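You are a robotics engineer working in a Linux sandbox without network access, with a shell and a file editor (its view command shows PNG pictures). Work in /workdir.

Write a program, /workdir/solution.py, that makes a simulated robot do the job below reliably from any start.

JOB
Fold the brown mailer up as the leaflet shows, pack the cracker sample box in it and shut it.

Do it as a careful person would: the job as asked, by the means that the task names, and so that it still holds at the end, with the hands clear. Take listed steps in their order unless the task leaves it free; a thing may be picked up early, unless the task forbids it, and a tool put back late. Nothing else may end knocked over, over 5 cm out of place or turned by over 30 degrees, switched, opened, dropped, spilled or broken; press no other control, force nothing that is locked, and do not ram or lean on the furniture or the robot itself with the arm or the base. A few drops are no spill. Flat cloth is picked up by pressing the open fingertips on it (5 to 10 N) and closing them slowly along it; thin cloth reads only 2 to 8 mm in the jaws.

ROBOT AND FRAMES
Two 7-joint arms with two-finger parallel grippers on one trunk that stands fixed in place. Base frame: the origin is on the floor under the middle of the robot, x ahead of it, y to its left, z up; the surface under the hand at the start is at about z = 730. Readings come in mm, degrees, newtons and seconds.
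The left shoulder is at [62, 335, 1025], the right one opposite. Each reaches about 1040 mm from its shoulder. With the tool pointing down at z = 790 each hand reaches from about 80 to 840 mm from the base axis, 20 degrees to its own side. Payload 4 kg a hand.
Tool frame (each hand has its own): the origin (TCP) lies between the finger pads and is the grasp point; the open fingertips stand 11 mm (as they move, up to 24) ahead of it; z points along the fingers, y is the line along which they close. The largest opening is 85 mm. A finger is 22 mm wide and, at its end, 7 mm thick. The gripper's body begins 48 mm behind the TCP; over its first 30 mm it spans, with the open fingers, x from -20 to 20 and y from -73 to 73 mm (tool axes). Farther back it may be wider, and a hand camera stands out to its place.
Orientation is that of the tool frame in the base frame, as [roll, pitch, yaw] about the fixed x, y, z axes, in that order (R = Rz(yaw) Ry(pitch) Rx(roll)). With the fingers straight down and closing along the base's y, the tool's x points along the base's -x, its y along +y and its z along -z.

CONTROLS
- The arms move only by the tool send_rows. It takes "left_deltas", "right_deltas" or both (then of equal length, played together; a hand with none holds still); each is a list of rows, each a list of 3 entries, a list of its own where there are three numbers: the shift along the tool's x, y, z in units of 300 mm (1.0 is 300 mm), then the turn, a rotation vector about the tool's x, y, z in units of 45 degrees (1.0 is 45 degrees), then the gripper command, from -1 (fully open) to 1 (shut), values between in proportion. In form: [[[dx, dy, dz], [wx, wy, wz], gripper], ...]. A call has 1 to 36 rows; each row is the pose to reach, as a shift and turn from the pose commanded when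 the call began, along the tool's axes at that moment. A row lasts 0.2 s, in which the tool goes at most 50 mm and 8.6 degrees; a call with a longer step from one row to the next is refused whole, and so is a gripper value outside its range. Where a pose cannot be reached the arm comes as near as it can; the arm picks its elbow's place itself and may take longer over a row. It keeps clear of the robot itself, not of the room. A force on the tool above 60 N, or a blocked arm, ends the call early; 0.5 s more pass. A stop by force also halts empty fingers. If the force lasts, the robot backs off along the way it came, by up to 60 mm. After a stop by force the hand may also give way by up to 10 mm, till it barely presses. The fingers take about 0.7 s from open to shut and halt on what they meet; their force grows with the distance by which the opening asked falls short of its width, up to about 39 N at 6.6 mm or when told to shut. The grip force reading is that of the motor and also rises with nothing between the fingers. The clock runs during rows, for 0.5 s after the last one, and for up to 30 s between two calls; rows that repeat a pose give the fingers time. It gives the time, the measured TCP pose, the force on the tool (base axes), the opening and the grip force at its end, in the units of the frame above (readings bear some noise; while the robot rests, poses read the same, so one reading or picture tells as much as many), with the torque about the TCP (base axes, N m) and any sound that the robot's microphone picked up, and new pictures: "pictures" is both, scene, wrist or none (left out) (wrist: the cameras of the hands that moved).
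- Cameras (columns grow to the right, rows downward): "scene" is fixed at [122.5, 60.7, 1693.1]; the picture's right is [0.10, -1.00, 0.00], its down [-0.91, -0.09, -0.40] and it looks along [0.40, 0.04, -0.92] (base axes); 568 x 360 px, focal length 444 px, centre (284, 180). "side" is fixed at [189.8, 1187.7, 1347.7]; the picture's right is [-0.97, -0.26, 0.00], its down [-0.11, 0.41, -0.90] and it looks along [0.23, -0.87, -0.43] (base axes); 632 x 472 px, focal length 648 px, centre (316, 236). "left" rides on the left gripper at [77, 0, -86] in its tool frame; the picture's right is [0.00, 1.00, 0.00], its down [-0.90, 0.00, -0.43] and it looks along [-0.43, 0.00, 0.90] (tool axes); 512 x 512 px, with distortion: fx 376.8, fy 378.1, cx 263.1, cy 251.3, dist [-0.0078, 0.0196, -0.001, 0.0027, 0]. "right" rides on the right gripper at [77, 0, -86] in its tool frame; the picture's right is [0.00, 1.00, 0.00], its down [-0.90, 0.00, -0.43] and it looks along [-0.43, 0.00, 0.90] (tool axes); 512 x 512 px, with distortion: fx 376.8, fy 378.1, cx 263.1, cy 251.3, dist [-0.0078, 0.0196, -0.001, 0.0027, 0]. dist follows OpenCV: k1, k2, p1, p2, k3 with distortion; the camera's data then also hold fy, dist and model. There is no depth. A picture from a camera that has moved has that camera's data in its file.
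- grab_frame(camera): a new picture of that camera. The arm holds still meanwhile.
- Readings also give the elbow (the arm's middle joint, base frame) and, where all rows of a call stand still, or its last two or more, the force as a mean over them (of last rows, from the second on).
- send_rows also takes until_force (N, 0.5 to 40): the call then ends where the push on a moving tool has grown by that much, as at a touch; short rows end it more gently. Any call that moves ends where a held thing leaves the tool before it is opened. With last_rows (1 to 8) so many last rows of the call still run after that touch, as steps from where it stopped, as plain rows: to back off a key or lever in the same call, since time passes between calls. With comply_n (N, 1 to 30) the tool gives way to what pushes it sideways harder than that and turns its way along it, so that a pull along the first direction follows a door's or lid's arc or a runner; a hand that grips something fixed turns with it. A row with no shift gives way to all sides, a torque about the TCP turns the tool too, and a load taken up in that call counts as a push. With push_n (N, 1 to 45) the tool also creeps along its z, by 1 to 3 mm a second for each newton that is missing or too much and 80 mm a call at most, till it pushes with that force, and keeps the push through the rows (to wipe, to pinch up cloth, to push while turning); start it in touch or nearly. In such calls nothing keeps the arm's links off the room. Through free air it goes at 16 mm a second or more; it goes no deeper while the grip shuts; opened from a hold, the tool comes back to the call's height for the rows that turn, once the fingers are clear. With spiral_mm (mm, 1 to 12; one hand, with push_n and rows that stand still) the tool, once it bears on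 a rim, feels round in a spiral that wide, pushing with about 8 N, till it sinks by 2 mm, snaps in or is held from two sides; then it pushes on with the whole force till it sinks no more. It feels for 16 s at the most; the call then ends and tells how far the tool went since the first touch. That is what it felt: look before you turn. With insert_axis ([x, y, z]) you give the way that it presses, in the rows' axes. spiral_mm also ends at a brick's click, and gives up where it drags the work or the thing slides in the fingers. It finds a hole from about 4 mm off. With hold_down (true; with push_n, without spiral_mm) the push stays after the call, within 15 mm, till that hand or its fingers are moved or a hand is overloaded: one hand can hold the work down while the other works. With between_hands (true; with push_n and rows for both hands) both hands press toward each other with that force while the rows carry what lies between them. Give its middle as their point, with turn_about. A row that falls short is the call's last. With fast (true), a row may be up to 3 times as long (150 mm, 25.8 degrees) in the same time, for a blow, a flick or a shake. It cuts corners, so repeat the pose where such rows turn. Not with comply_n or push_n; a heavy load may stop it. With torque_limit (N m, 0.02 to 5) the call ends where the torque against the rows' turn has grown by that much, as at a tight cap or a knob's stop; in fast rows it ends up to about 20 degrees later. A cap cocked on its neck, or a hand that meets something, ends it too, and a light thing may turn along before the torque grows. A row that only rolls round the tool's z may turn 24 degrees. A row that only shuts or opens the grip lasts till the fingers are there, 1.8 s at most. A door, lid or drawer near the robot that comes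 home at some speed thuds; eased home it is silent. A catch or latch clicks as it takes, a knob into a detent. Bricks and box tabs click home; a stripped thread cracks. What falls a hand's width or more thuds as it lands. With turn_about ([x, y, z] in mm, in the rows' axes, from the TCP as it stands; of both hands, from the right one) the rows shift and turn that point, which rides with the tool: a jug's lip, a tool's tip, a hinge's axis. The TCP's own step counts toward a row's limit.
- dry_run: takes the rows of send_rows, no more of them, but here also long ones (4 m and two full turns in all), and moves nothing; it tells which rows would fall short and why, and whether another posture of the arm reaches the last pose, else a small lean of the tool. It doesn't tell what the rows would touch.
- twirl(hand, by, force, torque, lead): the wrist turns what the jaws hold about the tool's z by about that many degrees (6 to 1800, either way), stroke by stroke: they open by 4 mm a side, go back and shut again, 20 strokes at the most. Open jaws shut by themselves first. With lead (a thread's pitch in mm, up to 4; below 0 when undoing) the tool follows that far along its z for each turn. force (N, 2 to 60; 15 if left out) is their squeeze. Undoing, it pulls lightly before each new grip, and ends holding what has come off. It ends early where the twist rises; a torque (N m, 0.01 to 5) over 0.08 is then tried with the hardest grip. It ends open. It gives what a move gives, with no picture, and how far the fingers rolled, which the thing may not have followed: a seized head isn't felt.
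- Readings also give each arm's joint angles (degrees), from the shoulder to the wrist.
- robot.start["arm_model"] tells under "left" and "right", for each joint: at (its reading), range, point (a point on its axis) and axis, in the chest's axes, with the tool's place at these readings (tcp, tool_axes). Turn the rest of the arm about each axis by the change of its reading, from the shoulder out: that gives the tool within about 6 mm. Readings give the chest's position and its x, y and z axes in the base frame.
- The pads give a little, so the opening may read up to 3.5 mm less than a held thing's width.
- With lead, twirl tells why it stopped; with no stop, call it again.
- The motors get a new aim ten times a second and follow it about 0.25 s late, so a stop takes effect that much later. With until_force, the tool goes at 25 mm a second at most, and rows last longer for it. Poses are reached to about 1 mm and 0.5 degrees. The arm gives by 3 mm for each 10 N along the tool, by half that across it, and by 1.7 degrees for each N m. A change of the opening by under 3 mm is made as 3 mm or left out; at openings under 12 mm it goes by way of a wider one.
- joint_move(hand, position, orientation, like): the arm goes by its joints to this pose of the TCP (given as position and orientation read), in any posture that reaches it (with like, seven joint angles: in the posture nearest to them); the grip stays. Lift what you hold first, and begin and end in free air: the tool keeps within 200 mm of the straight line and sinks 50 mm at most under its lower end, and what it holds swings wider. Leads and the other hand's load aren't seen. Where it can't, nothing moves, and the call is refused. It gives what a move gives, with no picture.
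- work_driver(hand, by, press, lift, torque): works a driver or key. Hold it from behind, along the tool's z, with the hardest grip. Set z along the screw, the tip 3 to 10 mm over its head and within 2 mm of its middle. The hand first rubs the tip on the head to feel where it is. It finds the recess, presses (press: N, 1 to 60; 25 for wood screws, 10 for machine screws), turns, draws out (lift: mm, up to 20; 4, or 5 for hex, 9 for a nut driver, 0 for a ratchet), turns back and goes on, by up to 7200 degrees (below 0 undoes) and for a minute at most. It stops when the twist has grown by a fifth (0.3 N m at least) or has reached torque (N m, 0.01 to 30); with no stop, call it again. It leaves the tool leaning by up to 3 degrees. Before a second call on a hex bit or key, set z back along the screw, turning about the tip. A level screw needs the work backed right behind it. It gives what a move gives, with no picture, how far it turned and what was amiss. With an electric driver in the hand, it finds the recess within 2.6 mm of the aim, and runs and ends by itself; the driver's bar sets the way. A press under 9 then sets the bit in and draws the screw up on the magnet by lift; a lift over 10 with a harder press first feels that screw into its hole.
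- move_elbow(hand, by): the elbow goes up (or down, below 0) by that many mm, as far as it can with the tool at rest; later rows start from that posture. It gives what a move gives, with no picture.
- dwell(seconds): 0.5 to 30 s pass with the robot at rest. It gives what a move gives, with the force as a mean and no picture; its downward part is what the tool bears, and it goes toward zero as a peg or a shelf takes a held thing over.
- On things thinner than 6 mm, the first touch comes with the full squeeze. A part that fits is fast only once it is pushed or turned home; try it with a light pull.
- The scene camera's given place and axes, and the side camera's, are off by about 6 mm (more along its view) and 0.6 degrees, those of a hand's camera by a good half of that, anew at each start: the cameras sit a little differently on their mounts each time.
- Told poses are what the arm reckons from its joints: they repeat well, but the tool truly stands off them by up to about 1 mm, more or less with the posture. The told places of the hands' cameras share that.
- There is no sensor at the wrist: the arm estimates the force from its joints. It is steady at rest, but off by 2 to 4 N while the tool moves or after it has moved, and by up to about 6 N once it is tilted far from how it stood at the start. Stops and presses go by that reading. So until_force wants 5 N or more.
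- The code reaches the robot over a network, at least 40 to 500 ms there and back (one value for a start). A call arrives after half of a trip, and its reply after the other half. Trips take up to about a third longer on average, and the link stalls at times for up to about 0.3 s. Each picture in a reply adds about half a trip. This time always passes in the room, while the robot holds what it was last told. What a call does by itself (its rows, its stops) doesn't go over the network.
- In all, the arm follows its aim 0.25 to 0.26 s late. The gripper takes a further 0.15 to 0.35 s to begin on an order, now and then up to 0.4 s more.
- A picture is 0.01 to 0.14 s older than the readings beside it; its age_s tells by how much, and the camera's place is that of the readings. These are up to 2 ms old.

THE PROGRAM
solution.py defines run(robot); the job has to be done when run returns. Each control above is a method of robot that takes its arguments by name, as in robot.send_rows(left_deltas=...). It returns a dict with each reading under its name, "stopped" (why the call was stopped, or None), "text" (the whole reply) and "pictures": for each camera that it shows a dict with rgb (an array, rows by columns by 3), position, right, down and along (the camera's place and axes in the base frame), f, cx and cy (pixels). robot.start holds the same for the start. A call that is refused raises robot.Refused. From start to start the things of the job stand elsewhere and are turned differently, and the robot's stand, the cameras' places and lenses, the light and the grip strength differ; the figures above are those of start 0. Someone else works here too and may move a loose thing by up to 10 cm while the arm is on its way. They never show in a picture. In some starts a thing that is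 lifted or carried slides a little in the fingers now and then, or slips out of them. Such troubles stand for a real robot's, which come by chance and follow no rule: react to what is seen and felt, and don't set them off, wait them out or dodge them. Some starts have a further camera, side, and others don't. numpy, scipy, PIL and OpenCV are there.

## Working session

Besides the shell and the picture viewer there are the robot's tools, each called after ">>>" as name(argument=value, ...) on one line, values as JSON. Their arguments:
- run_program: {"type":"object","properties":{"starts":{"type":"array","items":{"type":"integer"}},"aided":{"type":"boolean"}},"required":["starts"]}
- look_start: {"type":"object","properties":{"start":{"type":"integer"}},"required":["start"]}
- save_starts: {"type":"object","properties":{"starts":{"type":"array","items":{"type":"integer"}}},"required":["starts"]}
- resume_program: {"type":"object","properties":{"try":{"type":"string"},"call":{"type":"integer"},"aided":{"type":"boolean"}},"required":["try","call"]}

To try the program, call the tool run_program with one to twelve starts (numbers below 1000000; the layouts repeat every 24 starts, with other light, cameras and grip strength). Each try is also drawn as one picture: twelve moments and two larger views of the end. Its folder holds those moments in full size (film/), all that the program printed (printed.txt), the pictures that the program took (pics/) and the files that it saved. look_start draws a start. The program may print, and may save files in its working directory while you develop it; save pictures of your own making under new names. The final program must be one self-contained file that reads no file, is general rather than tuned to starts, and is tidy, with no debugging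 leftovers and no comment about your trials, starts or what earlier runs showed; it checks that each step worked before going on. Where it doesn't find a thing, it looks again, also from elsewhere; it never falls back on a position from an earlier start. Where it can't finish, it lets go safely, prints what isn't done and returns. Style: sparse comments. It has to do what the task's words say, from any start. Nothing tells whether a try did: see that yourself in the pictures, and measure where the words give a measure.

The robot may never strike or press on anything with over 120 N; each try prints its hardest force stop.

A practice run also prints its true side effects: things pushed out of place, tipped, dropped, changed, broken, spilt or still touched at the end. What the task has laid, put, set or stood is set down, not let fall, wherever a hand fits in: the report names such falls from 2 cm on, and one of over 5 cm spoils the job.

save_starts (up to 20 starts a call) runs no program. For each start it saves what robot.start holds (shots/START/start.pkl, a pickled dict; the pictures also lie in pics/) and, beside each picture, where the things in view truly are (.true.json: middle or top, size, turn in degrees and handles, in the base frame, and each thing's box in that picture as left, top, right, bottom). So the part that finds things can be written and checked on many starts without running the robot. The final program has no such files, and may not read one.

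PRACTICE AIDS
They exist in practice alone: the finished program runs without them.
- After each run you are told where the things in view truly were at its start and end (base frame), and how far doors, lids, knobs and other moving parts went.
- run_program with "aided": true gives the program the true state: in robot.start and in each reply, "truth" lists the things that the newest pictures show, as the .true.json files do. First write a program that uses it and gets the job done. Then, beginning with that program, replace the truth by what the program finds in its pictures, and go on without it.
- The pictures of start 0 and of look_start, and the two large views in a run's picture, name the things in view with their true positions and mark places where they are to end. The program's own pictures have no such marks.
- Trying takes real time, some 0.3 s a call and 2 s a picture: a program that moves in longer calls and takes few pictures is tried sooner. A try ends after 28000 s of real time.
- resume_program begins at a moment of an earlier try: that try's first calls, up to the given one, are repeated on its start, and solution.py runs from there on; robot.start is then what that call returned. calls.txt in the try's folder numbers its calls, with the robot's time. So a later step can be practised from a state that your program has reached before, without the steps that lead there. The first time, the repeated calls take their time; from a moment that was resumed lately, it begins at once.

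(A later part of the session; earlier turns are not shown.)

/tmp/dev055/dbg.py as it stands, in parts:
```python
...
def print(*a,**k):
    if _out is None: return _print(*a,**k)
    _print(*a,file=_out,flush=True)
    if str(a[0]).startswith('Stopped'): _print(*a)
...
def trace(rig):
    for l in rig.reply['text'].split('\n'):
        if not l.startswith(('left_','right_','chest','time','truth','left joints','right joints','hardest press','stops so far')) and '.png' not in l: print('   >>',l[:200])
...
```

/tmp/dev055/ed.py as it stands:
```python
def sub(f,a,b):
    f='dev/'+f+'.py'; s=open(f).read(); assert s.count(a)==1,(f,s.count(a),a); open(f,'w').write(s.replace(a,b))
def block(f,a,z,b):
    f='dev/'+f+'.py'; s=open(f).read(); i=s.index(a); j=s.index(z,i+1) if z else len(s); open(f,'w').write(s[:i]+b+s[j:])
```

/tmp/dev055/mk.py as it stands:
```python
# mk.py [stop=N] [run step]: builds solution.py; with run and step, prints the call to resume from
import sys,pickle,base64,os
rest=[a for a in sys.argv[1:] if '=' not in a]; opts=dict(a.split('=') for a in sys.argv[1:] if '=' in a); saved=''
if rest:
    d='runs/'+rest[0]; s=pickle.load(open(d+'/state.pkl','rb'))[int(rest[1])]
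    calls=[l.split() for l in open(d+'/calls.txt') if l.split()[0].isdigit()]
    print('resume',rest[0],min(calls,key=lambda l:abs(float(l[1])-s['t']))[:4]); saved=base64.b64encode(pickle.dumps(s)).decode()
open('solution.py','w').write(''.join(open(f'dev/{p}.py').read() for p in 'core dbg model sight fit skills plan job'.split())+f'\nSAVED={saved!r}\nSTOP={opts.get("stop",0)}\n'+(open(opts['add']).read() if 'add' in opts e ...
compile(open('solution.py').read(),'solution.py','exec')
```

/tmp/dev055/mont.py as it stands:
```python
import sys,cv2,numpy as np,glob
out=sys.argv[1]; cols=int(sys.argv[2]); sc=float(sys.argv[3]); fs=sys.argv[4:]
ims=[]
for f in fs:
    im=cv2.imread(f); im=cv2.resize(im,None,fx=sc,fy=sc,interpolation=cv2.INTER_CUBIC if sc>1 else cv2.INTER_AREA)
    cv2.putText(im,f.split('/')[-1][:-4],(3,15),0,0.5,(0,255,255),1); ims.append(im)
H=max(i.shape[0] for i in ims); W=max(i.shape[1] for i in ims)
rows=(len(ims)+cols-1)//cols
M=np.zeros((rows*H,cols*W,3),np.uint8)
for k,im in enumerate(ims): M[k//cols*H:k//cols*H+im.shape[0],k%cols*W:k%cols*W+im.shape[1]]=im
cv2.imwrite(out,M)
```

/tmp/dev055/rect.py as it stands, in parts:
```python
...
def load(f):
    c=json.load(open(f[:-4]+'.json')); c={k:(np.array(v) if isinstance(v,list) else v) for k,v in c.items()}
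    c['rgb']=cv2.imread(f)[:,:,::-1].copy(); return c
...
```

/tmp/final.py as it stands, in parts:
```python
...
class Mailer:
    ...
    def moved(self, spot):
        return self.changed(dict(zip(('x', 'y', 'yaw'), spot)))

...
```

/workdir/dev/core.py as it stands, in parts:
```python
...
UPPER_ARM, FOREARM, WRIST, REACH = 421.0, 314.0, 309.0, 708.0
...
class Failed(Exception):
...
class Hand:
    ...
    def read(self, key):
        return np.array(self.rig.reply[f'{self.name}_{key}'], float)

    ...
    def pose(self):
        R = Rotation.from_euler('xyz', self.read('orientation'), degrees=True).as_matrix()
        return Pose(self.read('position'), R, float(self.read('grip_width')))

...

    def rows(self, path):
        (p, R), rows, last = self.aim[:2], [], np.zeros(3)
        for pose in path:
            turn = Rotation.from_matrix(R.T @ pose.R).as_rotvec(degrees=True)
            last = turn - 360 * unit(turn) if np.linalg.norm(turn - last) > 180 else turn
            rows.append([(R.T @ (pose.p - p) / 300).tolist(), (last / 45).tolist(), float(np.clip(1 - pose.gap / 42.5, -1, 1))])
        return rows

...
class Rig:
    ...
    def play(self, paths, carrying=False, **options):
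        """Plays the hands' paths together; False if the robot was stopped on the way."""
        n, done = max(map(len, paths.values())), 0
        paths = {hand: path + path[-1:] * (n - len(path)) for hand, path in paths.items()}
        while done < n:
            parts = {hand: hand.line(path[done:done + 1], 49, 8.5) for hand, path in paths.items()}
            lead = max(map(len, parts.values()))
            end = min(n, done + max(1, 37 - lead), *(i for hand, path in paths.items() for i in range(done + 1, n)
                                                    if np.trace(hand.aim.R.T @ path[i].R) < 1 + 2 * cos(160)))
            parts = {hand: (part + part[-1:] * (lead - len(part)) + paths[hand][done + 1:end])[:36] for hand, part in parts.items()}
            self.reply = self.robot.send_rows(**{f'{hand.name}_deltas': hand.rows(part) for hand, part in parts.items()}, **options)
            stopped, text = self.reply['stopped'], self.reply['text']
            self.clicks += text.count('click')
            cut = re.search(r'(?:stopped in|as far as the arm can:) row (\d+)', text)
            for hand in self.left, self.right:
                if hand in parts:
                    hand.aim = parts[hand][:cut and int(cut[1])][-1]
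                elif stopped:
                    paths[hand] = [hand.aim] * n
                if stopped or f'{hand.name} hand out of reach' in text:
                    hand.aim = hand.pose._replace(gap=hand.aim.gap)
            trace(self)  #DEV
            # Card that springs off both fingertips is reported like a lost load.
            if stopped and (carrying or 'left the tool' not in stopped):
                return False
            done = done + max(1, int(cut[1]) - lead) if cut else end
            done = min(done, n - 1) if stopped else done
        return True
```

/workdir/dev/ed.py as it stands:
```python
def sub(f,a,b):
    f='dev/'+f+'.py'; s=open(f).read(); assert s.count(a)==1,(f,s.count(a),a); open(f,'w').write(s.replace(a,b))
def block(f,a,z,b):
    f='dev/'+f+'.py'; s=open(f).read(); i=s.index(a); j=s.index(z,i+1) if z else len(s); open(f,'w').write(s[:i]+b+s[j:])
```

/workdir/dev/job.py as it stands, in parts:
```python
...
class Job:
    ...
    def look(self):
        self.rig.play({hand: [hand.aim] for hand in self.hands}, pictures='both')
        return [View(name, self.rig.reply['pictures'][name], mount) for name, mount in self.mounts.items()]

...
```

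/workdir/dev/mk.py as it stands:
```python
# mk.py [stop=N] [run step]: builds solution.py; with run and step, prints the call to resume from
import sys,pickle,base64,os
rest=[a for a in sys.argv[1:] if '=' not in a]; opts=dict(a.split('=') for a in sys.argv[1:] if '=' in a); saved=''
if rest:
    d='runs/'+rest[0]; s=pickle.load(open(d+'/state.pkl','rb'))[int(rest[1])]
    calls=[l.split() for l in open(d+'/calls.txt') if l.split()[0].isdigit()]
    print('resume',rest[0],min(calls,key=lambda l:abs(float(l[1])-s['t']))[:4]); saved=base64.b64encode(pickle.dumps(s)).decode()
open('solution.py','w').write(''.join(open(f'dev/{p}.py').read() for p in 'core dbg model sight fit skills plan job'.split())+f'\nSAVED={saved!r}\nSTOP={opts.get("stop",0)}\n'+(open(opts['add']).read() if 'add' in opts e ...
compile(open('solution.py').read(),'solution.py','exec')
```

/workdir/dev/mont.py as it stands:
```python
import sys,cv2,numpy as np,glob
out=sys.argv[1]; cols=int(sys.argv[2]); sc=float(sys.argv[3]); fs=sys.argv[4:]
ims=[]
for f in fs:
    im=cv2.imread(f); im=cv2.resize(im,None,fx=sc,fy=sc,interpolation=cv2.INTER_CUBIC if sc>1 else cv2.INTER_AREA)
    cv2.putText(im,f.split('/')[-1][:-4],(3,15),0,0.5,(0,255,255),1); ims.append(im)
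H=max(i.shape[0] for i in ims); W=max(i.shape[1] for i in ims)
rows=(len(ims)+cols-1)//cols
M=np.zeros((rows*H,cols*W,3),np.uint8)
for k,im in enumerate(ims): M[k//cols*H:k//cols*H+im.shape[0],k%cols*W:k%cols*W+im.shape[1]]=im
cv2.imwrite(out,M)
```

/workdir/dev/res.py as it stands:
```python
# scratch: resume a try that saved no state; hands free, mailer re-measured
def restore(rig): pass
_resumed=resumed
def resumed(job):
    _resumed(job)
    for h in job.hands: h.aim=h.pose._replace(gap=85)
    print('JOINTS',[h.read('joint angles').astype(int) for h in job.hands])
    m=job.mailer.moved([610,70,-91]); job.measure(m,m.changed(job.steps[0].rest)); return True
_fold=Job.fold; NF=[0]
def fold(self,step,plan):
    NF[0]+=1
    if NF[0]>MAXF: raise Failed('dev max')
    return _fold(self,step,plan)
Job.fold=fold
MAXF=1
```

```bash
cd /workdir && sed -E 's/row [0-9]+/row N/' runs/070_start1839/log.txt | uniq -c | cut -c3-190 | head -110
```

```text
    1 JOINTS [array([ 32,  18,  48,  91, -32,  65, -64]), array([ 62,  30,  68,  85, -43,  69, -78])]
    1 MEASURE 508s [608.5  78.  -88.5] 0.88 err 1.0 1.5 0.5 lo=45 li=70
    1   crackers [ 498.5 -214.8 -119. ] 0.41 err [-1.6 -2.9 -3. ] 0
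    1 CHECKPOINT 6 507.5 [array([ 35,  18,  47,  91, -31,  65, -67]), array([ 62,  28,  68,  87, -42,  68, -76])]
    1 PLAN roll the left wall over and lock it try 0 strain 0.00 [608.5  78.  -88.5] left 0
    1 CHECK 512s [608.3  78.2 -88.5] 0.70 err 1.2 1.7 0.5 
    1   513s r 3 1 79 d2 g29.5/0 F 0 0 0 |  | 1 1 1  cr 507 -204 744 -116 0
    1   516s r 3 2 15 d2 g29.5/0 F 0 1 0 |  | 1 1 1 
    1   518s r 3 2 6 d27 g31.2/4 F -1 1 32 |  | 1 1 1 
    1 CHECK 519s [608.5  78.3 -88.5] 0.68 err 1.3 1.1 0.5 
    1   526s l -131 35 75 d1 g0.0/23 F -1 1 -1 |  | 1 1 1 
    1   528s l -131 34 68 d2 g16.8/0 F -1 1 0 | lo=48 | 1 1 1 
    1   529s l -131 35 59 d2 g34.0/0 F 0 1 2 | lo=51 li=78 | 1 1 1 
    1   531s l -131 35 50 d1 g51.2/0 F -1 1 2 | li=90 | 1 1 1 
    1   532s l -104 35 52 d1 g44.4/0 F -2 2 1 | lo=66 lt=6 li=96 | 1 1 1 
    1   534s l -87 35 48 d1 g44.8/1 F -3 2 3 | lfe=89 lo=83 | 1 1 1 
    1   535s l -84 32 48 d2 g44.4/0 F -2 2 0 | li=102 | 1 1 1 
    1   537s l -83 32 46 d1 g39.6/0 F -2 2 1 | lo=88 lt=8 li=111 | 1 1 1 
    1    >> left hand out of reach, approached as far as the arm can: row N (row 2: the arm would meet the other arm; short by 3.0 mm and 6.0 degrees)
    2    >> left hand out of reach, approached as far as the arm can: row N (row 1: the arm would meet the other arm; short by 2.0 mm and 6.0 degrees)
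    1   540s l -84 31 43 d0 g32.8/3 F -3 1 1 | li=123 | 1 1 1 
    1    >> left hand out of reach, approached as far as the arm can: row N (row 1: the arm would meet the other arm; short by 5.0 mm and 3.0 degrees)
    2    >> left hand out of reach, approached as far as the arm can: row N (row 1: the arm would meet the other arm; short by 9.0 mm and 6.0 degrees)
    1   542s l -87 31 42 d0 g24.4/4 F -5 0 1 | lbe=90 lo=90 li=132 | 1 1 1 
    1    >> left hand out of reach, approached as far as the arm can: row N (row 1: the arm would meet the other arm; short by 4.0 mm and 2.0 degrees)
    1    >> left hand out of reach, approached as far as the arm can: row N (row 1: the arm would meet the other arm; short by 8.0 mm and 3.0 degrees)
    1    >> left hand out of reach, approached as far as the arm can: row N (row 1: the arm would meet the other arm; short by 12.0 mm and 4.0 degrees)
    2    >> left hand out of reach, approached as far as the arm can: row N (row 1: the arm would meet the other arm; short by 16.0 mm and 6.0 degrees)
    1   547s l -90 31 42 d0 g18.3/11 F -7 0 0 | li=141 | 1 1 0 
    4    >> left hand out of reach, approached as far as the arm can: row N (row 1: the arm would meet the other arm; short by 18.0 mm and 6.0 degrees)
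    2    >> left hand out of reach, approached as far as the arm can: row N (row 1: the arm would meet the other arm; short by 17.0 mm and 6.0 degrees)
    1   552s l -91 31 42 d0 g15.5/26 F -8 0 1 | lt=22 li=136 | 1 1 0 
    1    >> left hand out of reach, approached as far as the arm can: row N (row 6: the arm would meet the other arm; short by 5.0 mm and 1.0 degrees)
    1    >> left hand out of reach, approached as far as the arm can: row N (row 1: the arm would meet the other arm; short by 11.0 mm and 1.0 degrees)
    1    >> left hand out of reach, approached as far as the arm can: row N (row 1: the arm would meet the other arm; short by 13.0 mm and 2.0 degrees)
    1    >> left hand out of reach, approached as far as the arm can: row N (row 1: the arm would meet the other arm; short by 15.0 mm and 2.0 degrees)
    1    >> left hand out of reach, approached as far as the arm can: row N (row 1: the arm would meet the other arm; short by 17.0 mm and 2.0 degrees)
    1    >> left hand out of reach, approached as far as the arm can: row N (row 1: the arm would meet the other arm; short by 19.0 mm and 3.0 degrees)
    1    >> left hand out of reach, approached as far as the arm can: row N (row 1: the arm would meet the other arm; short by 21.0 mm and 3.0 degrees)
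    1    >> left hand out of reach, approached as far as the arm can: row N (row 1: the arm would meet the other arm; short by 23.0 mm and 3.0 degrees)
    1    >> left hand out of reach, approached as far as the arm can: row N (row 1: the arm would meet the other arm; short by 25.0 mm and 4.0 degrees)
    1    >> left hand out of reach, approached as far as the arm can: row N (row 1: the arm would meet the other arm; short by 27.0 mm and 4.0 degrees)
    4    >> left hand out of reach, approached as far as the arm can: row N (row 1: the arm would meet the other arm; short by 29.0 mm and 5.0 degrees)
    1   563s l -91 31 42 d0 g14.8/17 F -9 -3 10 | lt=26 | 2 2 0 
    1    >> left hand out of reach, approached as far as the arm can: row N (row 2: the arm would meet the other arm; short by 4.0 mm and 1.0 degrees)
    1    >> left hand out of reach, approached as far as the arm can: row N (row 1: the arm would meet the other arm; short by 4.0 mm and 1.0 degrees)
    1    >> left hand out of reach, approached as far as the arm can: row N (row 1: the arm would meet the other arm; short by 6.0 mm and 1.0 degrees)
    1    >> left hand out of reach, approached as far as the arm can: row N (row 1: the arm would meet the other arm; short by 8.0 mm and 1.0 degrees)
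    1    >> left hand out of reach, approached as far as the arm can: row N (row 1: the arm would meet the other arm; short by 10.0 mm and 1.0 degrees)
    1    >> left hand out of reach, approached as far as the arm can: row N (row 1: the arm would meet the other arm; short by 11.0 mm and 2.0 degrees)
    1    >> left hand out of reach, approached as far as the arm can: row N (row 1: the arm would meet the other arm; short by 13.0 mm and 2.0 degrees)
    1    >> left hand out of reach, approached as far as the arm can: row N (row 1: the arm would meet the other arm; short by 15.0 mm and 2.0 degrees)
    1    >> left hand out of reach, approached as far as the arm can: row N (row 1: the arm would meet the other arm; short by 17.0 mm and 2.0 degrees)
    1    >> left hand out of reach, approached as far as the arm can: row N (row 1: the arm would meet the other arm; short by 19.0 mm and 3.0 degrees)
    1    >> left hand out of reach, approached as far as the arm can: row N (row 1: the arm would meet the other arm; short by 21.0 mm and 3.0 degrees)
    1    >> left hand out of reach, approached as far as the arm can: row N (row 1: the arm would meet the other arm; short by 23.0 mm and 3.0 degrees)
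    1    >> left hand out of reach, approached as far as the arm can: row N (row 1: the arm would meet the other arm; short by 25.0 mm and 3.0 degrees)
    1    >> left hand out of reach, approached as far as the arm can: row N (row 1: the arm would meet the other arm; short by 27.0 mm and 4.0 degrees)
    1    >> left hand out of reach, approached as far as the arm can: row N (row 1: the arm would meet the other arm; short by 29.0 mm and 4.0 degrees)
    1    >> left hand out of reach, approached as far as the arm can: row N (row 1: the arm would meet the other arm; short by 31.0 mm and 4.0 degrees)
    1    >> left hand out of reach, approached as far as the arm can: row N (row 1: the arm would meet the other arm; short by 33.0 mm and 4.0 degrees)
    4    >> left hand out of reach, approached as far as the arm can: row N (row 1: the arm would meet the other arm; short by 35.0 mm and 5.0 degrees)
    1   579s l -90 32 42 d0 g14.8/15 F -9 -2 10 | li=134 | 2 2 0 
    1    >> left hand out of reach, approached as far as the arm can: row N (row 2: the arm would meet the other arm; short by 4.0 mm and 1.0 degrees)
    1    >> left hand out of reach, approached as far as the arm can: row N (row 1: the arm would meet the other arm; short by 4.0 mm and 1.0 degrees)
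    1    >> left hand out of reach, approached as far as the arm can: row N (row 1: the arm would meet the other arm; short by 6.0 mm and 1.0 degrees)
    1    >> left hand out of reach, approached as far as the arm can: row N (row 1: the arm would meet the other arm; short by 8.0 mm and 1.0 degrees)
    1    >> left hand out of reach, approached as far as the arm can: row N (row 1: the arm would meet the other arm; short by 10.0 mm and 1.0 degrees)
    1    >> left hand out of reach, approached as far as the arm can: row N (row 1: the arm would meet the other arm; short by 12.0 mm and 2.0 degrees)
    1    >> left hand out of reach, approached as far as the arm can: row N (row 1: the arm would meet the other arm; short by 14.0 mm and 2.0 degrees)
    1    >> left hand out of reach, approached as far as the arm can: row N (row 1: the arm would meet the other arm; short by 16.0 mm and 2.0 degrees)
    1    >> left hand out of reach, approached as far as the arm can: row N (row 1: the arm would meet the other arm; short by 18.0 mm and 2.0 degrees)
    1    >> left hand out of reach, approached as far as the arm can: row N (row 1: the arm would meet the other arm; short by 20.0 mm and 3.0 degrees)
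    1    >> left hand out of reach, approached as far as the arm can: row N (row 1: the arm would meet the other arm; short by 22.0 mm and 3.0 degrees)
    1    >> left hand out of reach, approached as far as the arm can: row N (row 1: the arm would meet the other arm; short by 24.0 mm and 3.0 degrees)
    1    >> left hand out of reach, approached as far as the arm can: row N (row 1: the arm would meet the other arm; short by 26.0 mm and 3.0 degrees)
    1    >> left hand out of reach, approached as far as the arm can: row N (row 1: the arm would meet the other arm; short by 27.0 mm and 4.0 degrees)
    1    >> left hand out of reach, approached as far as the arm can: row N (row 1: the arm would meet the other arm; short by 29.0 mm and 4.0 degrees)
    1    >> left hand out of reach, approached as far as the arm can: row N (row 1: the arm would meet the other arm; short by 31.0 mm and 4.0 degrees)
    1    >> left hand out of reach, approached as far as the arm can: row N (row 1: the arm would meet the other arm; short by 33.0 mm and 4.0 degrees)
    1    >> left hand out of reach, approached as far as the arm can: row N (row 1: the arm would meet the other arm; short by 35.0 mm and 5.0 degrees)
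    4    >> left hand out of reach, approached as far as the arm can: row N (row 1: the arm would meet the other arm; short by 37.0 mm and 5.0 degrees)
    1   596s l -90 32 41 d0 g14.8/16 F -8 -2 9 | lt=28 | 2 2 0 
    1    >> left hand out of reach, approached as far as the arm can: row N (row 2: the arm would meet the other arm; short by 4.0 mm and 0.0 degrees)
    1    >> left hand out of reach, approached as far as the arm can: row N (row 1: the arm would meet the other arm; short by 4.0 mm and 0.0 degrees)
    1    >> left hand out of reach, approached as far as the arm can: row N (row 1: the arm would meet the other arm; short by 6.0 mm and 1.0 degrees)
    1    >> left hand out of reach, approached as far as the arm can: row N (row 1: the arm would meet the other arm; short by 8.0 mm and 1.0 degrees)
    1    >> left hand out of reach, approached as far as the arm can: row N (row 1: the arm would meet the other arm; short by 10.0 mm and 1.0 degrees)
    1    >> left hand out of reach, approached as far as the arm can: row N (row 1: the arm would meet the other arm; short by 12.0 mm and 1.0 degrees)
    1    >> left hand out of reach, approached as far as the arm can: row N (row 1: the arm would meet the other arm; short by 13.0 mm and 2.0 degrees)
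    1    >> left hand out of reach, approached as far as the arm can: row N (row 1: the arm would meet the other arm; short by 15.0 mm and 2.0 degrees)
    1    >> left hand out of reach, approached as far as the arm can: row N (row 1: the arm would meet the other arm; short by 17.0 mm and 2.0 degrees)
    1    >> left hand out of reach, approached as far as the arm can: row N (row 1: the arm would meet the other arm; short by 19.0 mm and 2.0 degrees)
    1    >> left hand out of reach, approached as far as the arm can: row N (row 1: the arm would meet the other arm; short by 21.0 mm and 3.0 degrees)
    1    >> left hand out of reach, approached as far as the arm can: row N (row 1: the arm would meet the other arm; short by 23.0 mm and 3.0 degrees)
    1    >> left hand out of reach, approached as far as the arm can: row N (row 1: the arm would meet the other arm; short by 25.0 mm and 3.0 degrees)
    1    >> left hand out of reach, approached as far as the arm can: row N (row 1: the arm would meet the other arm; short by 27.0 mm and 3.0 degrees)
    1    >> left hand out of reach, approached as far as the arm can: row N (row 1: the arm would meet the other arm; short by 29.0 mm and 4.0 degrees)
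    1    >> left hand out of reach, approached as far as the arm can: row N (row 1: the arm would meet the other arm; short by 31.0 mm and 4.0 degrees)
    1    >> left hand out of reach, approached as far as the arm can: row N (row 1: the arm would meet the other arm; short by 33.0 mm and 4.0 degrees)
    1    >> left hand out of reach, approached as far as the arm can: row N (row 1: the arm would meet the other arm; short by 35.0 mm and 4.0 degrees)
    1    >> left hand out of reach, approached as far as the arm can: row N (row 1: the arm would meet the other arm; short by 36.0 mm and 4.0 degrees)
    1    >> left hand out of reach, approached as far as the arm can: row N (row 1: the arm would meet the other arm; short by 38.0 mm and 5.0 degrees)
    4    >> left hand out of reach, approached as far as the arm can: row N (row 1: the arm would meet the other arm; short by 40.0 mm and 5.0 degrees)
    1   615s l -90 33 41 d0 g14.4/15 F -8 -1 9 |  | 3 2 0 
    1    >> left hand out of reach, approached as far as the arm can: row N (row 2: the arm would meet the other arm; short by 4.0 mm and 0.0 degrees)
    1    >> left hand out of reach, approached as far as the arm can: row N (row 1: the arm would meet the other arm; short by 4.0 mm and 0.0 degrees)
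    1    >> left hand out of reach, approached as far as the arm can: row N (row 1: the arm would meet the other arm; short by 6.0 mm and 1.0 degrees)
    1    >> left hand out of reach, approached as far as the arm can: row N (row 1: the arm would meet the other arm; short by 8.0 mm and 1.0 degrees)
    1    >> left hand out of reach, approached as far as the arm can: row N (row 1: the arm would meet the other arm; short by 10.0 mm and 1.0 degrees)
```

```bash
cd /workdir && for f in runs/0[4-7]*/log.txt; do awk -v f=$f '/CHECKPOINT/{c=$2} /^PLAN/{p=$0} />>.*other arm/{n[c]++; P[c]=p} END{for(k in n) print f, "step",k,n[k],P[k]}' $f; done | cut -c1-170; echo; for f in runs/0[5-7]*/log.txt; do awk -v f=$f '/CHECKPOINT/{c=$2} />>.*out of reach/&&!/other arm/{n[c]++; P[c]=$0} END{for(k in n) print f, "step",k,n[k],substr(P[k],70,110)}' $f; done | cut -c1-190; ls runs/0[5-6]*/log.txt | wc -l
```

```text
runs/052_start0/log.txt step 6 66 PLAN roll the left wall over and lock it try 2 strain 0.00 [610.   85.1 -90.2] left 0
runs/053_start14/log.txt step 6 21 PLAN roll the left wall over and lock it try 0 strain 0.03 [609.7 119.8 -90.1] left 0
runs/055_start339/log.txt step 6 7 PLAN roll the left wall over and lock it try 0 strain 0.00 [608.9  92.1 -89.8] left 0
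runs/058_start827/log.txt step 6 74 PLAN roll the left wall over and lock it try 0 strain 0.02 [609.7 119.2 -90.1] left 0
runs/070_start1839/log.txt step 6 326 PLAN roll the left wall over and lock it try 0 strain 0.00 [608.5  78.  -88.5] left 0

runs/063_start1409/log.txt step 5 15 1 (row 1: the arm would meet the robot's body; short by 46.0 mm and 0.0 degrees)
runs/064_start1264/log.txt step 6 13  (row 1: the arm would meet the robot's body; short by 21.0 mm and 3.0 degrees)
106
```

```bash
cd /workdir && cat dev/off.py; grep -h "^PLAN roll" runs/0[56]*/log.txt | awk '$NF==0' | sed -E 's/PLAN roll the (left|right) wall over and lock it/\1/' | awk '{print}' | sort | awk 'NR%3==0' | cut -c1-70 | head -70
```

```text
import pickle,json,sys,time,glob,os
SAVED='';OFFLINE=1
exec(''.join(open(f'dev/{p}.py').read() for p in 'core dbg model sight fit skills plan job'.split()))
class Rb: pass
def robot_at(s):
    r=Rb(); r.start=pickle.load(open(f'shots/{s%24}/start.pkl','rb')); return r
def load_look(f):
    d=pickle.load(open(f,'rb'))
    for p in d['pictures'].values(): p['rgb']=cv2.imdecode(p['rgb'],1)
    return d
def views_of(d): return [View(n,d['pictures'][n],m) for n,m in d['mounts'].items()]
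def true_mailer(d): return Mailer(d['guess']|{k:a for k,a in d.get('last',{}).items() if k in LONG}|true_values(d['truth']))
def overlay(d,V,Ms,size=330,half=None):
    out=[]
    for v in V:
        im=np.ascontiguousarray(d['pictures'][v.name]['rgb'][...,::-1]); P=v.project(Ms[0].rim()); c=(P.min(0)+P.max(0))/2; h=half or min(max(np.ptp(P,axis=0))/2+25,300); k=size/2/h
        if h==300: c=np.array(im.shape[1::-1])/2
        im=cv2.warpAffine(im,np.array([[k,0,size/2-k*c[0]],[0,k,size/2-k*c[1]]]),(size,size),flags=cv2.INTER_CUBIC); im=np.uint8(255*(im/255)**.7)
        for M,col in zip(Ms[1:],((0,255,0),(255,0,255),(255,255,0))):
            for n in PANELS: cv2.polylines(im,[np.int32(np.clip((v.project(M.corners(n))-c)*k+size/2,-3000,3000)*16)],True,col,1,cv2.LINE_AA,4)
        out.append(im)
    return np.hstack(out)
def sheet(rows,cols,f='v/a.png'):
    rows=rows+[rows[0]*0]*(-len(rows)%cols); cv2.imwrite(f,np.vstack([np.hstack(rows[i:i+cols]) for i in range(0,len(rows),cols)]))
left try 0 strain 0.00 [ 578.1   31.8 -100.3] left 0
left try 0 strain 0.00 [ 579.9 -151.2 -100.5] left 0
left try 0 strain 0.00 [ 639.4 -120.   -90. ] left 0
left try 0 strain 0.00 [487.8  -0.1 -90.8] left 0
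left try 0 strain 0.00 [577.5   3.1 -80.3] left 0
left try 0 strain 0.00 [606.6  93.5 -90.2] left 0
left try 0 strain 0.00 [608.3  29.4 -90.6] left 0
left try 0 strain 0.00 [608.5 -59.1 -90. ] left 0
left try 0 strain 0.00 [608.8 -89.4 -89.8] left 0
left try 0 strain 0.00 [609.  -90.7 -90.4] left 0
left try 0 strain 0.00 [609.7  89.6 -90.5] left 0
left try 0 strain 0.00 [609.9  90.4 -90.1] left 0
left try 0 strain 0.00 [610.6  90.  -90.7] left 0
left try 0 strain 0.00 [638.7 -91.5 -90.3] left 0
left try 0 strain 0.00 [639.3 -59.8 -90.1] left 0
left try 0 strain 0.01 [ 550.    29.3 -100. ] left 0
left try 0 strain 0.01 [548.3  29.8 -89.8] left 0
left try 0 strain 0.01 [550.7  29.3 -90.2] left 0
left try 0 strain 0.01 [609.1 119.8 -90.1] left 0
left try 0 strain 0.01 [609.7 123.5 -91.2] left 0
left try 0 strain 0.02 [548.7  30.5 -99. ] left 0
left try 0 strain 0.02 [609.7 119.2 -90.1] left 0
left try 0 strain 0.03 [609.7 119.8 -90.1] left 0
left try 0 strain 0.04 [580.9  92.5 -99.5] left 0
left try 0 strain 0.08 [ 489.   -29.8 -110.3] left 0
left try 0 strain 0.10 [607.7 180.7 -89.5] left 0
left try 0 strain 0.11 [608.4 181.2 -89.8] left 0
left try 0 strain 0.13 [576.8 154.4 -90.9] left 0
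left try 0 strain 0.21 [548.1 123.  -80.3] left 0
left try 0 strain 0.22 [637.8 153.3 -90.2] left 0
left try 0 strain 0.24 [607.  183.  -90.5] left 0
left try 0 strain 0.27 [606.8 211.9 -90.6] left 0
left try 1 strain 0.00 [550.8  24.6 -90.6] left 0
left try 1 strain 0.00 [610.5 -94.  -90.3] left 0
left try 1 strain 0.01 [ 579.4 -155.2 -100.9] left 0
left try 1 strain 0.02 [619.  121.3 -89.2] left 0
left try 1 strain 0.18 [ 579.3 -153.8 -100.7] left 0
left try 1 strain 0.22 [488.3  -5.1 -91.2] left 0
left try 2 strain 0.00 [609.8 -93.9 -90.1] left 0
left try 2 strain 0.06 [ 547.7  -64.  -109.6] left 0
left try 3 strain 0.06 [ 547.2  -64.8 -109.6] left 0
right try 0 strain 0.00 [ 610.4  -60.1 -100.2] right 0
right try 0 strain 0.00 [609.7 -58.9 -99.7] right 0
right try 0 strain 0.01 [ 609.1   -0.2 -109.9] right 0
right try 0 strain 0.01 [ 609.6  -29.5 -110. ] right 0
right try 0 strain 0.01 [ 609.9  -30.4 -109.7] right 0
right try 0 strain 0.01 [ 637.6  -30.3 -100.1] right 0
right try 0 strain 0.01 [548.   29.2 -90.2] right 0
right try 0 strain 0.01 [549.8  28.  -90.1] right 0
right try 0 strain 0.01 [632.6  58.3 -99.8] right 0
right try 0 strain 0.02 [580.4  60.9 -89.6] right 0
right try 0 strain 0.03 [489.5  60.3 -70. ] right 0
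right try 0 strain 0.04 [638.7  59.3 -90.1] right 0
right try 0 strain 0.05 [646.9 148.4 -89.1] right 0
right try 0 strain 0.09 [ 579.4  -89.3 -100.4] right 0
right try 0 strain 0.09 [609.4 177.8 -89.3] right 0
right try 0 strain 0.11 [580.3  59.8 -99.9] right 0
right try 0 strain 0.12 [ 670.1  209.2 -110.5] right 0
right try 0 strain 0.13 [ 639.    90.1 -120.1] right 0
right try 0 strain 0.15 [549.3  29.7 -99.9] right 0
right try 0 strain 0.17 [ 640.5  150.1 -110.2] right 0
right try 0 strain 0.18 [608.1 178.4 -89.8] right 0
right try 0 strain 0.19 [607.4 149.8 -89.7] right 0
right try 0 strain 0.20 [578.4  -0.3 -79.8] right 0
right try 0 strain 0.20 [608.2 209.1 -90.2] right 0
right try 0 strain 0.23 [ 580.7   91.2 -100.7] right 0
right try 0 strain 0.25 [577.3  30.2 -99.9] right 0
right try 0 strain 0.26 [ 670.8  209.8 -100. ] right 0
right try 0 strain 0.28 [640.1 148.6 -90.5] right 0
right try 0 strain 0.33 [ 607.3  178.2 -100.5] right 0
```

```bash
cd /workdir && cat > dev/res2.py <<'E'
exec_marker=1
_show=show
def show(job,hand):
    _show(job,hand)
    print('      J',*[f"{h.name[0]} {h.read('joint angles').astype(int)} el {h.read('elbow').astype(int)} wr {(h.pose.p-WRIST*h.pose.R[:,2]).astype(int)}" for h in job.hands])
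    if 'other arm' in job.rig.reply['text']:
        job.look(); r=job.rig.robot.grab_frame(camera='side')
        pickle.dump({k:x for k,x in job.rig.reply.items() if k not in('pictures','truth')},open('blocked.pkl','wb'))
        print(job.rig.reply['text'][:1500])
        raise Failed('dev blocked')
E
cat dev/res.py dev/res2.py > /tmp/add.py; python3 dev/mk.py 069_start1839 6 stop=7 add=/tmp/add.py
```

```text
resume 069_start1839 ['234', '406.9', 's', 'send_rows']
```

>>> resume_program(try="068_start1839", call=293, aided=true)

```text
start 1839: the program ran to its end; ended at 546 s after 30 calls; force stops 0; side effects: none; picture: runs/071_start1839/film.png
truly, at the start (base frame, mm): brown mailer middle [547.0, 81.0, 731.0], turned -85.0 degrees; cracker sample box middle [507.0, -204.0, 744.0], turned -116.0 degrees; brown mailer inside top [551.0, 82.0, 733.0], turned -85.0 degrees; brown mailer left wall top middle [532.0, 235.0, 731.0], turned to 0.0 degrees (shut 90.0, open 0.0); brown mailer left inner wall middle [529.0, 265.0, 731.0], turned to 0.0 degrees (shut 90.0, open 0.0); brown mailer left outer wall middle [535.0, 206.0, 731.0], turned to 0.0 degrees (shut 90.0, open 0.0); brown mailer left front ear middle [449.0, 195.0, 731.0], turned to -0.0 degrees (shut 90.0, open 0.0); brown mailer left back ear middle [622.0, 211.0, 731.0], turned to 0.0 degrees (shut 90.0, open 0.0); brown mailer front wall middle [460.0, 73.0, 731.0], turned to 0.0 degrees (shut 90.0, open 0.0); brown mailer back wall middle [635.0, 90.0, 731.0], turned to -0.0 degrees (shut 90.0, open 0.0); brown mailer left lid wing middle [712.0, 204.0, 731.0], turned to 0.0 degrees (shut 90.0, open 0.0); brown mailer right inner wall middle [565.0, -102.0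, 731.0], turned to 0.0 degrees (shut 90.0, open 0.0); brown mailer right wall top middle [562.0, -73.0, 731.0], turned to 0.0 degrees (shut 90.0, open 0.0); brown mailer lid middle [721.0, 98.0, 731.0], turned to -0.0 degrees (shut 90.0, open 0.0); brown mailer right front ear middle [472.0, -48.0, 731.0], turned to -0.0 degrees (shut 90.0, open 0.0); brown mailer right outer wall middle [559.0, -43.0, 731.0], turned to 0.0 degrees (shut 90.0, open 0.0)
truly, at the end (base frame, mm): brown mailer middle [608.0, 77.0, 731.0], turned -86.0 degrees; cracker sample box middle [507.0, -204.0, 744.0], turned -116.0 degrees; brown mailer inside top [612.0, 77.0, 733.0], turned -86.0 degrees; brown mailer left inner wall middle [599.0, 199.0, 798.0], turned to 72.5 degrees (shut 90.0, open 0.0); brown mailer right wall top middle [615.0, -18.0, 785.0], turned to 79.0 degrees (shut 90.0, open 0.0); brown mailer left front ear middle [567.0, 170.0, 757.0], turned to 86.7 degrees (shut 90.0, open 0.0); brown mailer right inner wall middle [614.0, -15.0, 760.0], turned to 100.1 degrees (shut 90.0, open 0.0); brown mailer left wall top middle [598.0, 212.0, 774.0], turned to 3.1 degrees (shut 90.0, open 0.0); brown mailer right outer wall middle [615.0, -22.0, 758.0], turned to 89.6 degrees (shut 90.0, open 0.0); brown mailer left outer wall middle [600.0, 192.0, 751.0], turned to 48.4 degrees (shut 90.0, open 0.0); brown mailer lid middle [697.0, 83.0, 837.0], turned to -29.0 degrees (shut 90.0, open 0.0); brown mailer back wall middle [669.0, 81.0, 758.0], turned to 91.0 degrees (shut 90.0, open 0.0); brown mailer front wall middle [547.0, 72.0, 758.0], turned to 89.9 degrees (shut 90.0, open 0.0); brown mailer right lid wing middle [705.0, -23.0, 839.0], turned to 0.0 degrees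 (shut 90.0, open 0.0); brown mailer left back ear middle [635.0, 175.0, 756.0], turned to 87.6 degrees (shut 90.0, open 0.0); brown mailer left lid wing middle [690.0, 189.0, 839.0], turned to 0.0 degrees (shut 90.0, open 0.0)
truly, parts that move: brown mailer left wall top turns from 90 (shut) to 0 (open) degrees: 0 at the start, 0 to 8.8 on the way, 3.1 at the end; brown mailer left inner wall turns from 90 (shut) to 0 (open) degrees: 0 at the start, 0 to 123.4 on the way, 72.5 at the end; brown mailer left outer wall turns from 90 (shut) to 0 (open) degrees: 0 at the start, 0 to 87 on the way, 48.4 at the end; brown mailer left front ear turns from 90 (shut) to 0 (open) degrees: -0 at the start, -0 to 89.4 on the way, 86.7 at the end; brown mailer left back ear turns from 90 (shut) to 0 (open) degrees: 0 at the start, 0 to 89.4 on the way, 87.6 at the end; brown mailer front wall turns from 90 (shut) to 0 (open) degrees: 0 at the start, 0 to 89.9 on the way, 89.9 at the end; brown mailer back wall turns from 90 (shut) to 0 (open) degrees: -0 at the start, -0 to 91.3 on the way, 91 at the end; brown mailer left lid wing turns from 90 (shut) to 0 (open) degrees: 0 at the start, 0 to 0 on the way, 0 at the end
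Stopped: dev blocked. Not done: roll the left wall over and lock it, pack the cracker box, bend the right wing in, bend the left wing in, bend the tuck flap in, shut the lid.
```

```bash
cd /workdir && grep '   J ' runs/071_start1839/log.txt | cut -c1-190 | tail -11; P=runs/071_start1839/pics; ls $P/*.png | tail -5; python3 dev/mont.py /tmp/m.png 2 1 $(ls $P/*_scene.png | tail -1) $(ls $P/*_side.png | tail -1); python3 - <<'E'
import pickle
s=pickle.load(open('shots/15/start.pkl','rb')); print(s['arm_model']['left']['range'])
E
```

```text
      J l [ 35  18  47  91 -31  65 -67] el [ 179  255 1420] wr [ 476  326 1344] r [ 45  65  45  69 -73  66 -74] el [ 333  -59 1195] wr [ 611  -65 1047]
      J l [ 35  18  47  91 -31  65 -67] el [ 179  255 1420] wr [ 475  326 1344] r [ 45  66  44  69 -73  66 -74] el [ 335  -58 1188] wr [ 611  -63 1038]
      J l [  0  55  17  76 -57  72  40] el [ 408  339 1261] wr [ 635  423 1060] r [ 45  66  44  69 -73  65 -74] el [ 336  -57 1189] wr [ 610  -63 1038]
      J l [  0  56  16  76 -57  71  40] el [ 411  338 1257] wr [ 635  422 1053] r [ 45  66  44  69 -73  65 -74] el [ 336  -57 1189] wr [ 610  -63 1038]
      J l [  0  57  16  76 -57  70  41] el [ 414  340 1251] wr [ 634  421 1044] r [ 45  66  44  69 -73  65 -74] el [ 336  -57 1189] wr [ 610  -63 1038]
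      J l [  0  58  15  76 -58  69  42] el [ 418  339 1245] wr [ 634  420 1033] r [ 45  66  44  69 -73  65 -74] el [ 336  -57 1189] wr [ 610  -63 1038]
      J l [  0  52  12  91 -68  54  52] el [ 394  331 1279] wr [ 577  390 1031] r [ 45  66  44  69 -73  65 -74] el [ 336  -57 1189] wr [ 611  -63 1038]
      J l [  0  49   6 103 -88  42  71] el [ 380  336 1296] wr [ 522  361 1016] r [ 45  66  44  69 -73  65 -74] el [ 336  -57 1189] wr [ 610  -63 1038]
      J l [  20   46   18  118 -132   37  106] el [ 348  228 1314] wr [ 446  280 1020] r [ 45  66  44  69 -73  65 -74] el [ 336  -57 1189] wr [ 611  -63 1038]
      J l [  43   51   34  123 -160   38  121] el [ 306  108 1285] wr [ 402  211 1004] r [ 45  66  44  69 -73  65 -74] el [ 335  -59 1190] wr [ 611  -63 1038]
      J l [  54   57   42  124 -169   37  122] el [ 271   42 1248] wr [385 178 989] r [ 45  66  44  69 -73  65 -74] el [ 335  -59 1190] wr [ 610  -63 1038]
runs/071_start1839/pics/350_scene.png
runs/071_start1839/pics/363_left.png
runs/071_start1839/pics/363_right.png
runs/071_start1839/pics/363_scene.png
runs/071_start1839/pics/364_side.png
[[-175.0, 175.0], [-126.0, 126.0], [-175.0, 175.0], [2.0, 145.0], [-175.0, 175.0], [-117.0, 117.0], [-175.0, 175.0]]
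```

View /tmp/m.png

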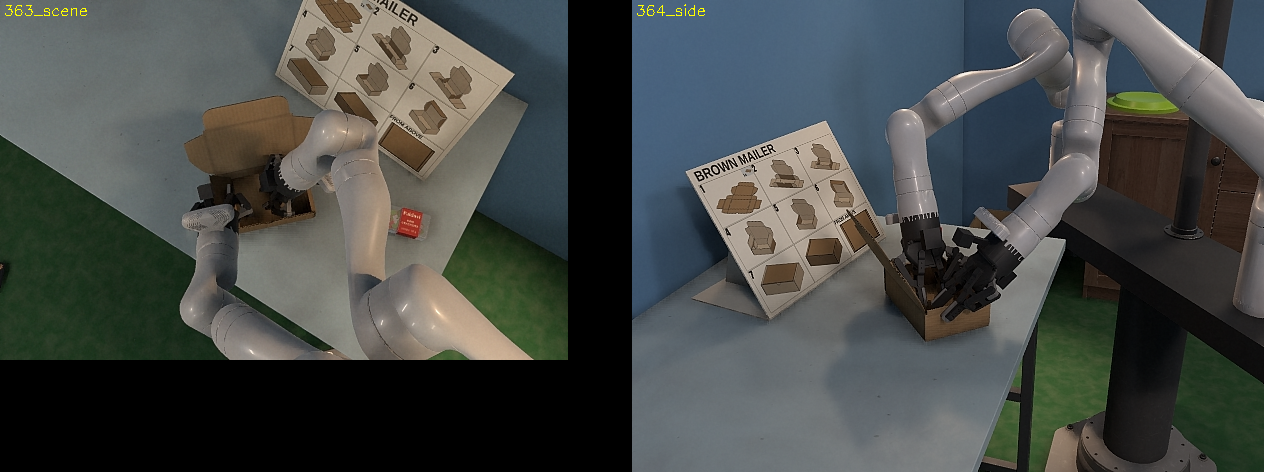

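```bash
cd /workdir && for f in core job; do cp dev/$f.py dev/${f}_067.bak; done; python3 - <<'E'
exec(open('dev/ed.py').read())
sub('core','''    def rows(self, path):
''','''    def make_way(self):
        """Lifts an elbow that has swung toward the other arm, and tells whether it moved."""
        before = self.read('elbow')
        with suppress(self.rig.robot.Refused):
            self.rig.reply = self.rig.robot.move_elbow(hand=self.name, by=150)
        print('ELBOW',self.name,before,self.read('elbow'),self.read('contact_force'),self.pose.p-self.aim.p); trace(self.rig)  #DEV
        return np.linalg.norm(self.read('elbow') - before) > 20

    def rows(self, path):
''')
sub('core','''            done = done + max(1, int(cut[1]) - lead) if cut else end
            done = min(done, n - 1) if stopped else done
''','''            crowded = 'meet the other arm' in text
            if crowded and not any(hand.make_way() for hand in (self.left, self.right) if hand not in parts):
                return False
            done = done + max(1, int(cut[1]) - lead) if cut else end
            done = min(done, n - 1) if stopped or crowded else done
''')
E
sed -i "s/    if 'other arm' in job.rig.reply\['text'\]:/    if 0:/" dev/res2.py; cat dev/res.py dev/res2.py > /tmp/add.py; python3 dev/mk.py 069_start1839 6 stop=7 add=/tmp/add.py
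```

```text
resume 069_start1839 ['234', '406.9', 's', 'send_rows']
```

>>> resume_program(try="068_start1839", call=293, aided=true)

```text
start 1839: the program ran to its end; ended at 579 s after 43 calls; force stops 0; side effects: none; picture: runs/072_start1839/film.png
truly, at the start (base frame, mm): brown mailer middle [547.0, 81.0, 731.0], turned -85.0 degrees; cracker sample box middle [507.0, -204.0, 744.0], turned -116.0 degrees; brown mailer inside top [551.0, 82.0, 733.0], turned -85.0 degrees; brown mailer left wall top middle [532.0, 235.0, 731.0], turned to 0.0 degrees (shut 90.0, open 0.0); brown mailer left inner wall middle [529.0, 265.0, 731.0], turned to 0.0 degrees (shut 90.0, open 0.0); brown mailer left outer wall middle [535.0, 206.0, 731.0], turned to 0.0 degrees (shut 90.0, open 0.0); brown mailer left front ear middle [449.0, 195.0, 731.0], turned to -0.0 degrees (shut 90.0, open 0.0); brown mailer left back ear middle [622.0, 211.0, 731.0], turned to 0.0 degrees (shut 90.0, open 0.0); brown mailer front wall middle [460.0, 73.0, 731.0], turned to 0.0 degrees (shut 90.0, open 0.0); brown mailer back wall middle [635.0, 90.0, 731.0], turned to -0.0 degrees (shut 90.0, open 0.0); brown mailer left lid wing middle [712.0, 204.0, 731.0], turned to 0.0 degrees (shut 90.0, open 0.0); brown mailer right inner wall middle [565.0, -102.0, 731.0], turned to 0.0 degrees (shut 90.0, open 0.0); brown mailer right wall top middle [562.0, -73.0, 731.0], turned to 0.0 degrees (shut 90.0, open 0.0); brown mailer lid middle [721.0, 98.0, 731.0], turned to -0.0 degrees (shut 90.0, open 0.0); brown mailer right front ear middle [472.0, -48.0, 731.0], turned to -0.0 degrees (shut 90.0, open 0.0); brown mailer right outer wall middle [559.0, -43.0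, 731.0], turned to 0.0 degrees (shut 90.0, open 0.0)
truly, at the end (base frame, mm): brown mailer middle [609.0, 76.0, 731.0], turned -88.0 degrees; cracker sample box middle [507.0, -204.0, 744.0], turned -116.0 degrees; brown mailer inside top [613.0, 76.0, 733.0], turned -88.0 degrees; brown mailer left lid wing middle [696.0, 186.0, 839.0], turned to 0.0 degrees (shut 90.0, open 0.0); brown mailer right lid wing middle [703.0, -27.0, 839.0], turned to 0.0 degrees (shut 90.0, open 0.0); brown mailer right wall top middle [612.0, -19.0, 785.0], turned to 79.0 degrees (shut 90.0, open 0.0); brown mailer left wall top middle [606.0, 171.0, 785.0], turned to 79.0 degrees (shut 90.0, open 0.0); brown mailer tuck flap middle [738.0, 81.0, 910.0], turned to -1.0 degrees (shut 90.0, open 0.0); brown mailer right front ear middle [578.0, -20.0, 757.0], turned to 89.5 degrees (shut 90.0, open 0.0); brown mailer left front ear middle [572.0, 170.0, 757.0], turned to 89.5 degrees (shut 90.0, open 0.0); brown mailer right outer wall middle [613.0, -22.0, 758.0], turned to 89.6 degrees (shut 90.0, open 0.0); brown mailer left outer wall middle [606.0, 175.0, 758.0], turned to 89.6 degrees (shut 90.0, open 0.0); brown mailer right inner wall middle [612.0, -15.0, 760.0], turned to 100.1 degrees (shut 90.0, open 0.0); brown mailer left inner wall middle [606.0, 168.0, 760.0], turned to 100.1 degrees (shut 90.0, open 0.0); brown mailer lid middle [698.0, 79.0, 837.0], turned to -29.1 degrees (shut 90.0, open 0.0); brown mailer left back ear middle [640.0, 172.0, 756.0], turned to 89.6 degrees (shut 90.0, open 0.0)
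truly, parts that move: brown mailer left wall top turns from 90 (shut) to 0 (open) degrees: 0 at the start, 0 to 80.4 on the way, 79 at the end; brown mailer left inner wall turns from 90 (shut) to 0 (open) degrees: 0 at the start, 0 to 139.1 on the way, 100.1 at the end; brown mailer left outer wall turns from 90 (shut) to 0 (open) degrees: 0 at the start, 0 to 90.6 on the way, 89.6 at the end; brown mailer left front ear turns from 90 (shut) to 0 (open) degrees: -0 at the start, -0 to 90.2 on the way, 89.5 at the end; brown mailer left back ear turns from 90 (shut) to 0 (open) degrees: 0 at the start, 0 to 90.2 on the way, 89.6 at the end; brown mailer front wall turns from 90 (shut) to 0 (open) degrees: 0 at the start, 0 to 90 on the way, 90 at the end; brown mailer back wall turns from 90 (shut) to 0 (open) degrees: -0 at the start, -0 to 91.3 on the way, 90.8 at the end; brown mailer left lid wing turns from 90 (shut) to 0 (open) degrees: 0 at the start, 0 to 0 on the way, 0 at the end
Stopped: dev stop. Not done: pack the cracker box, bend the right wing in, bend the left wing in, bend the tuck flap in, shut the lid.
```

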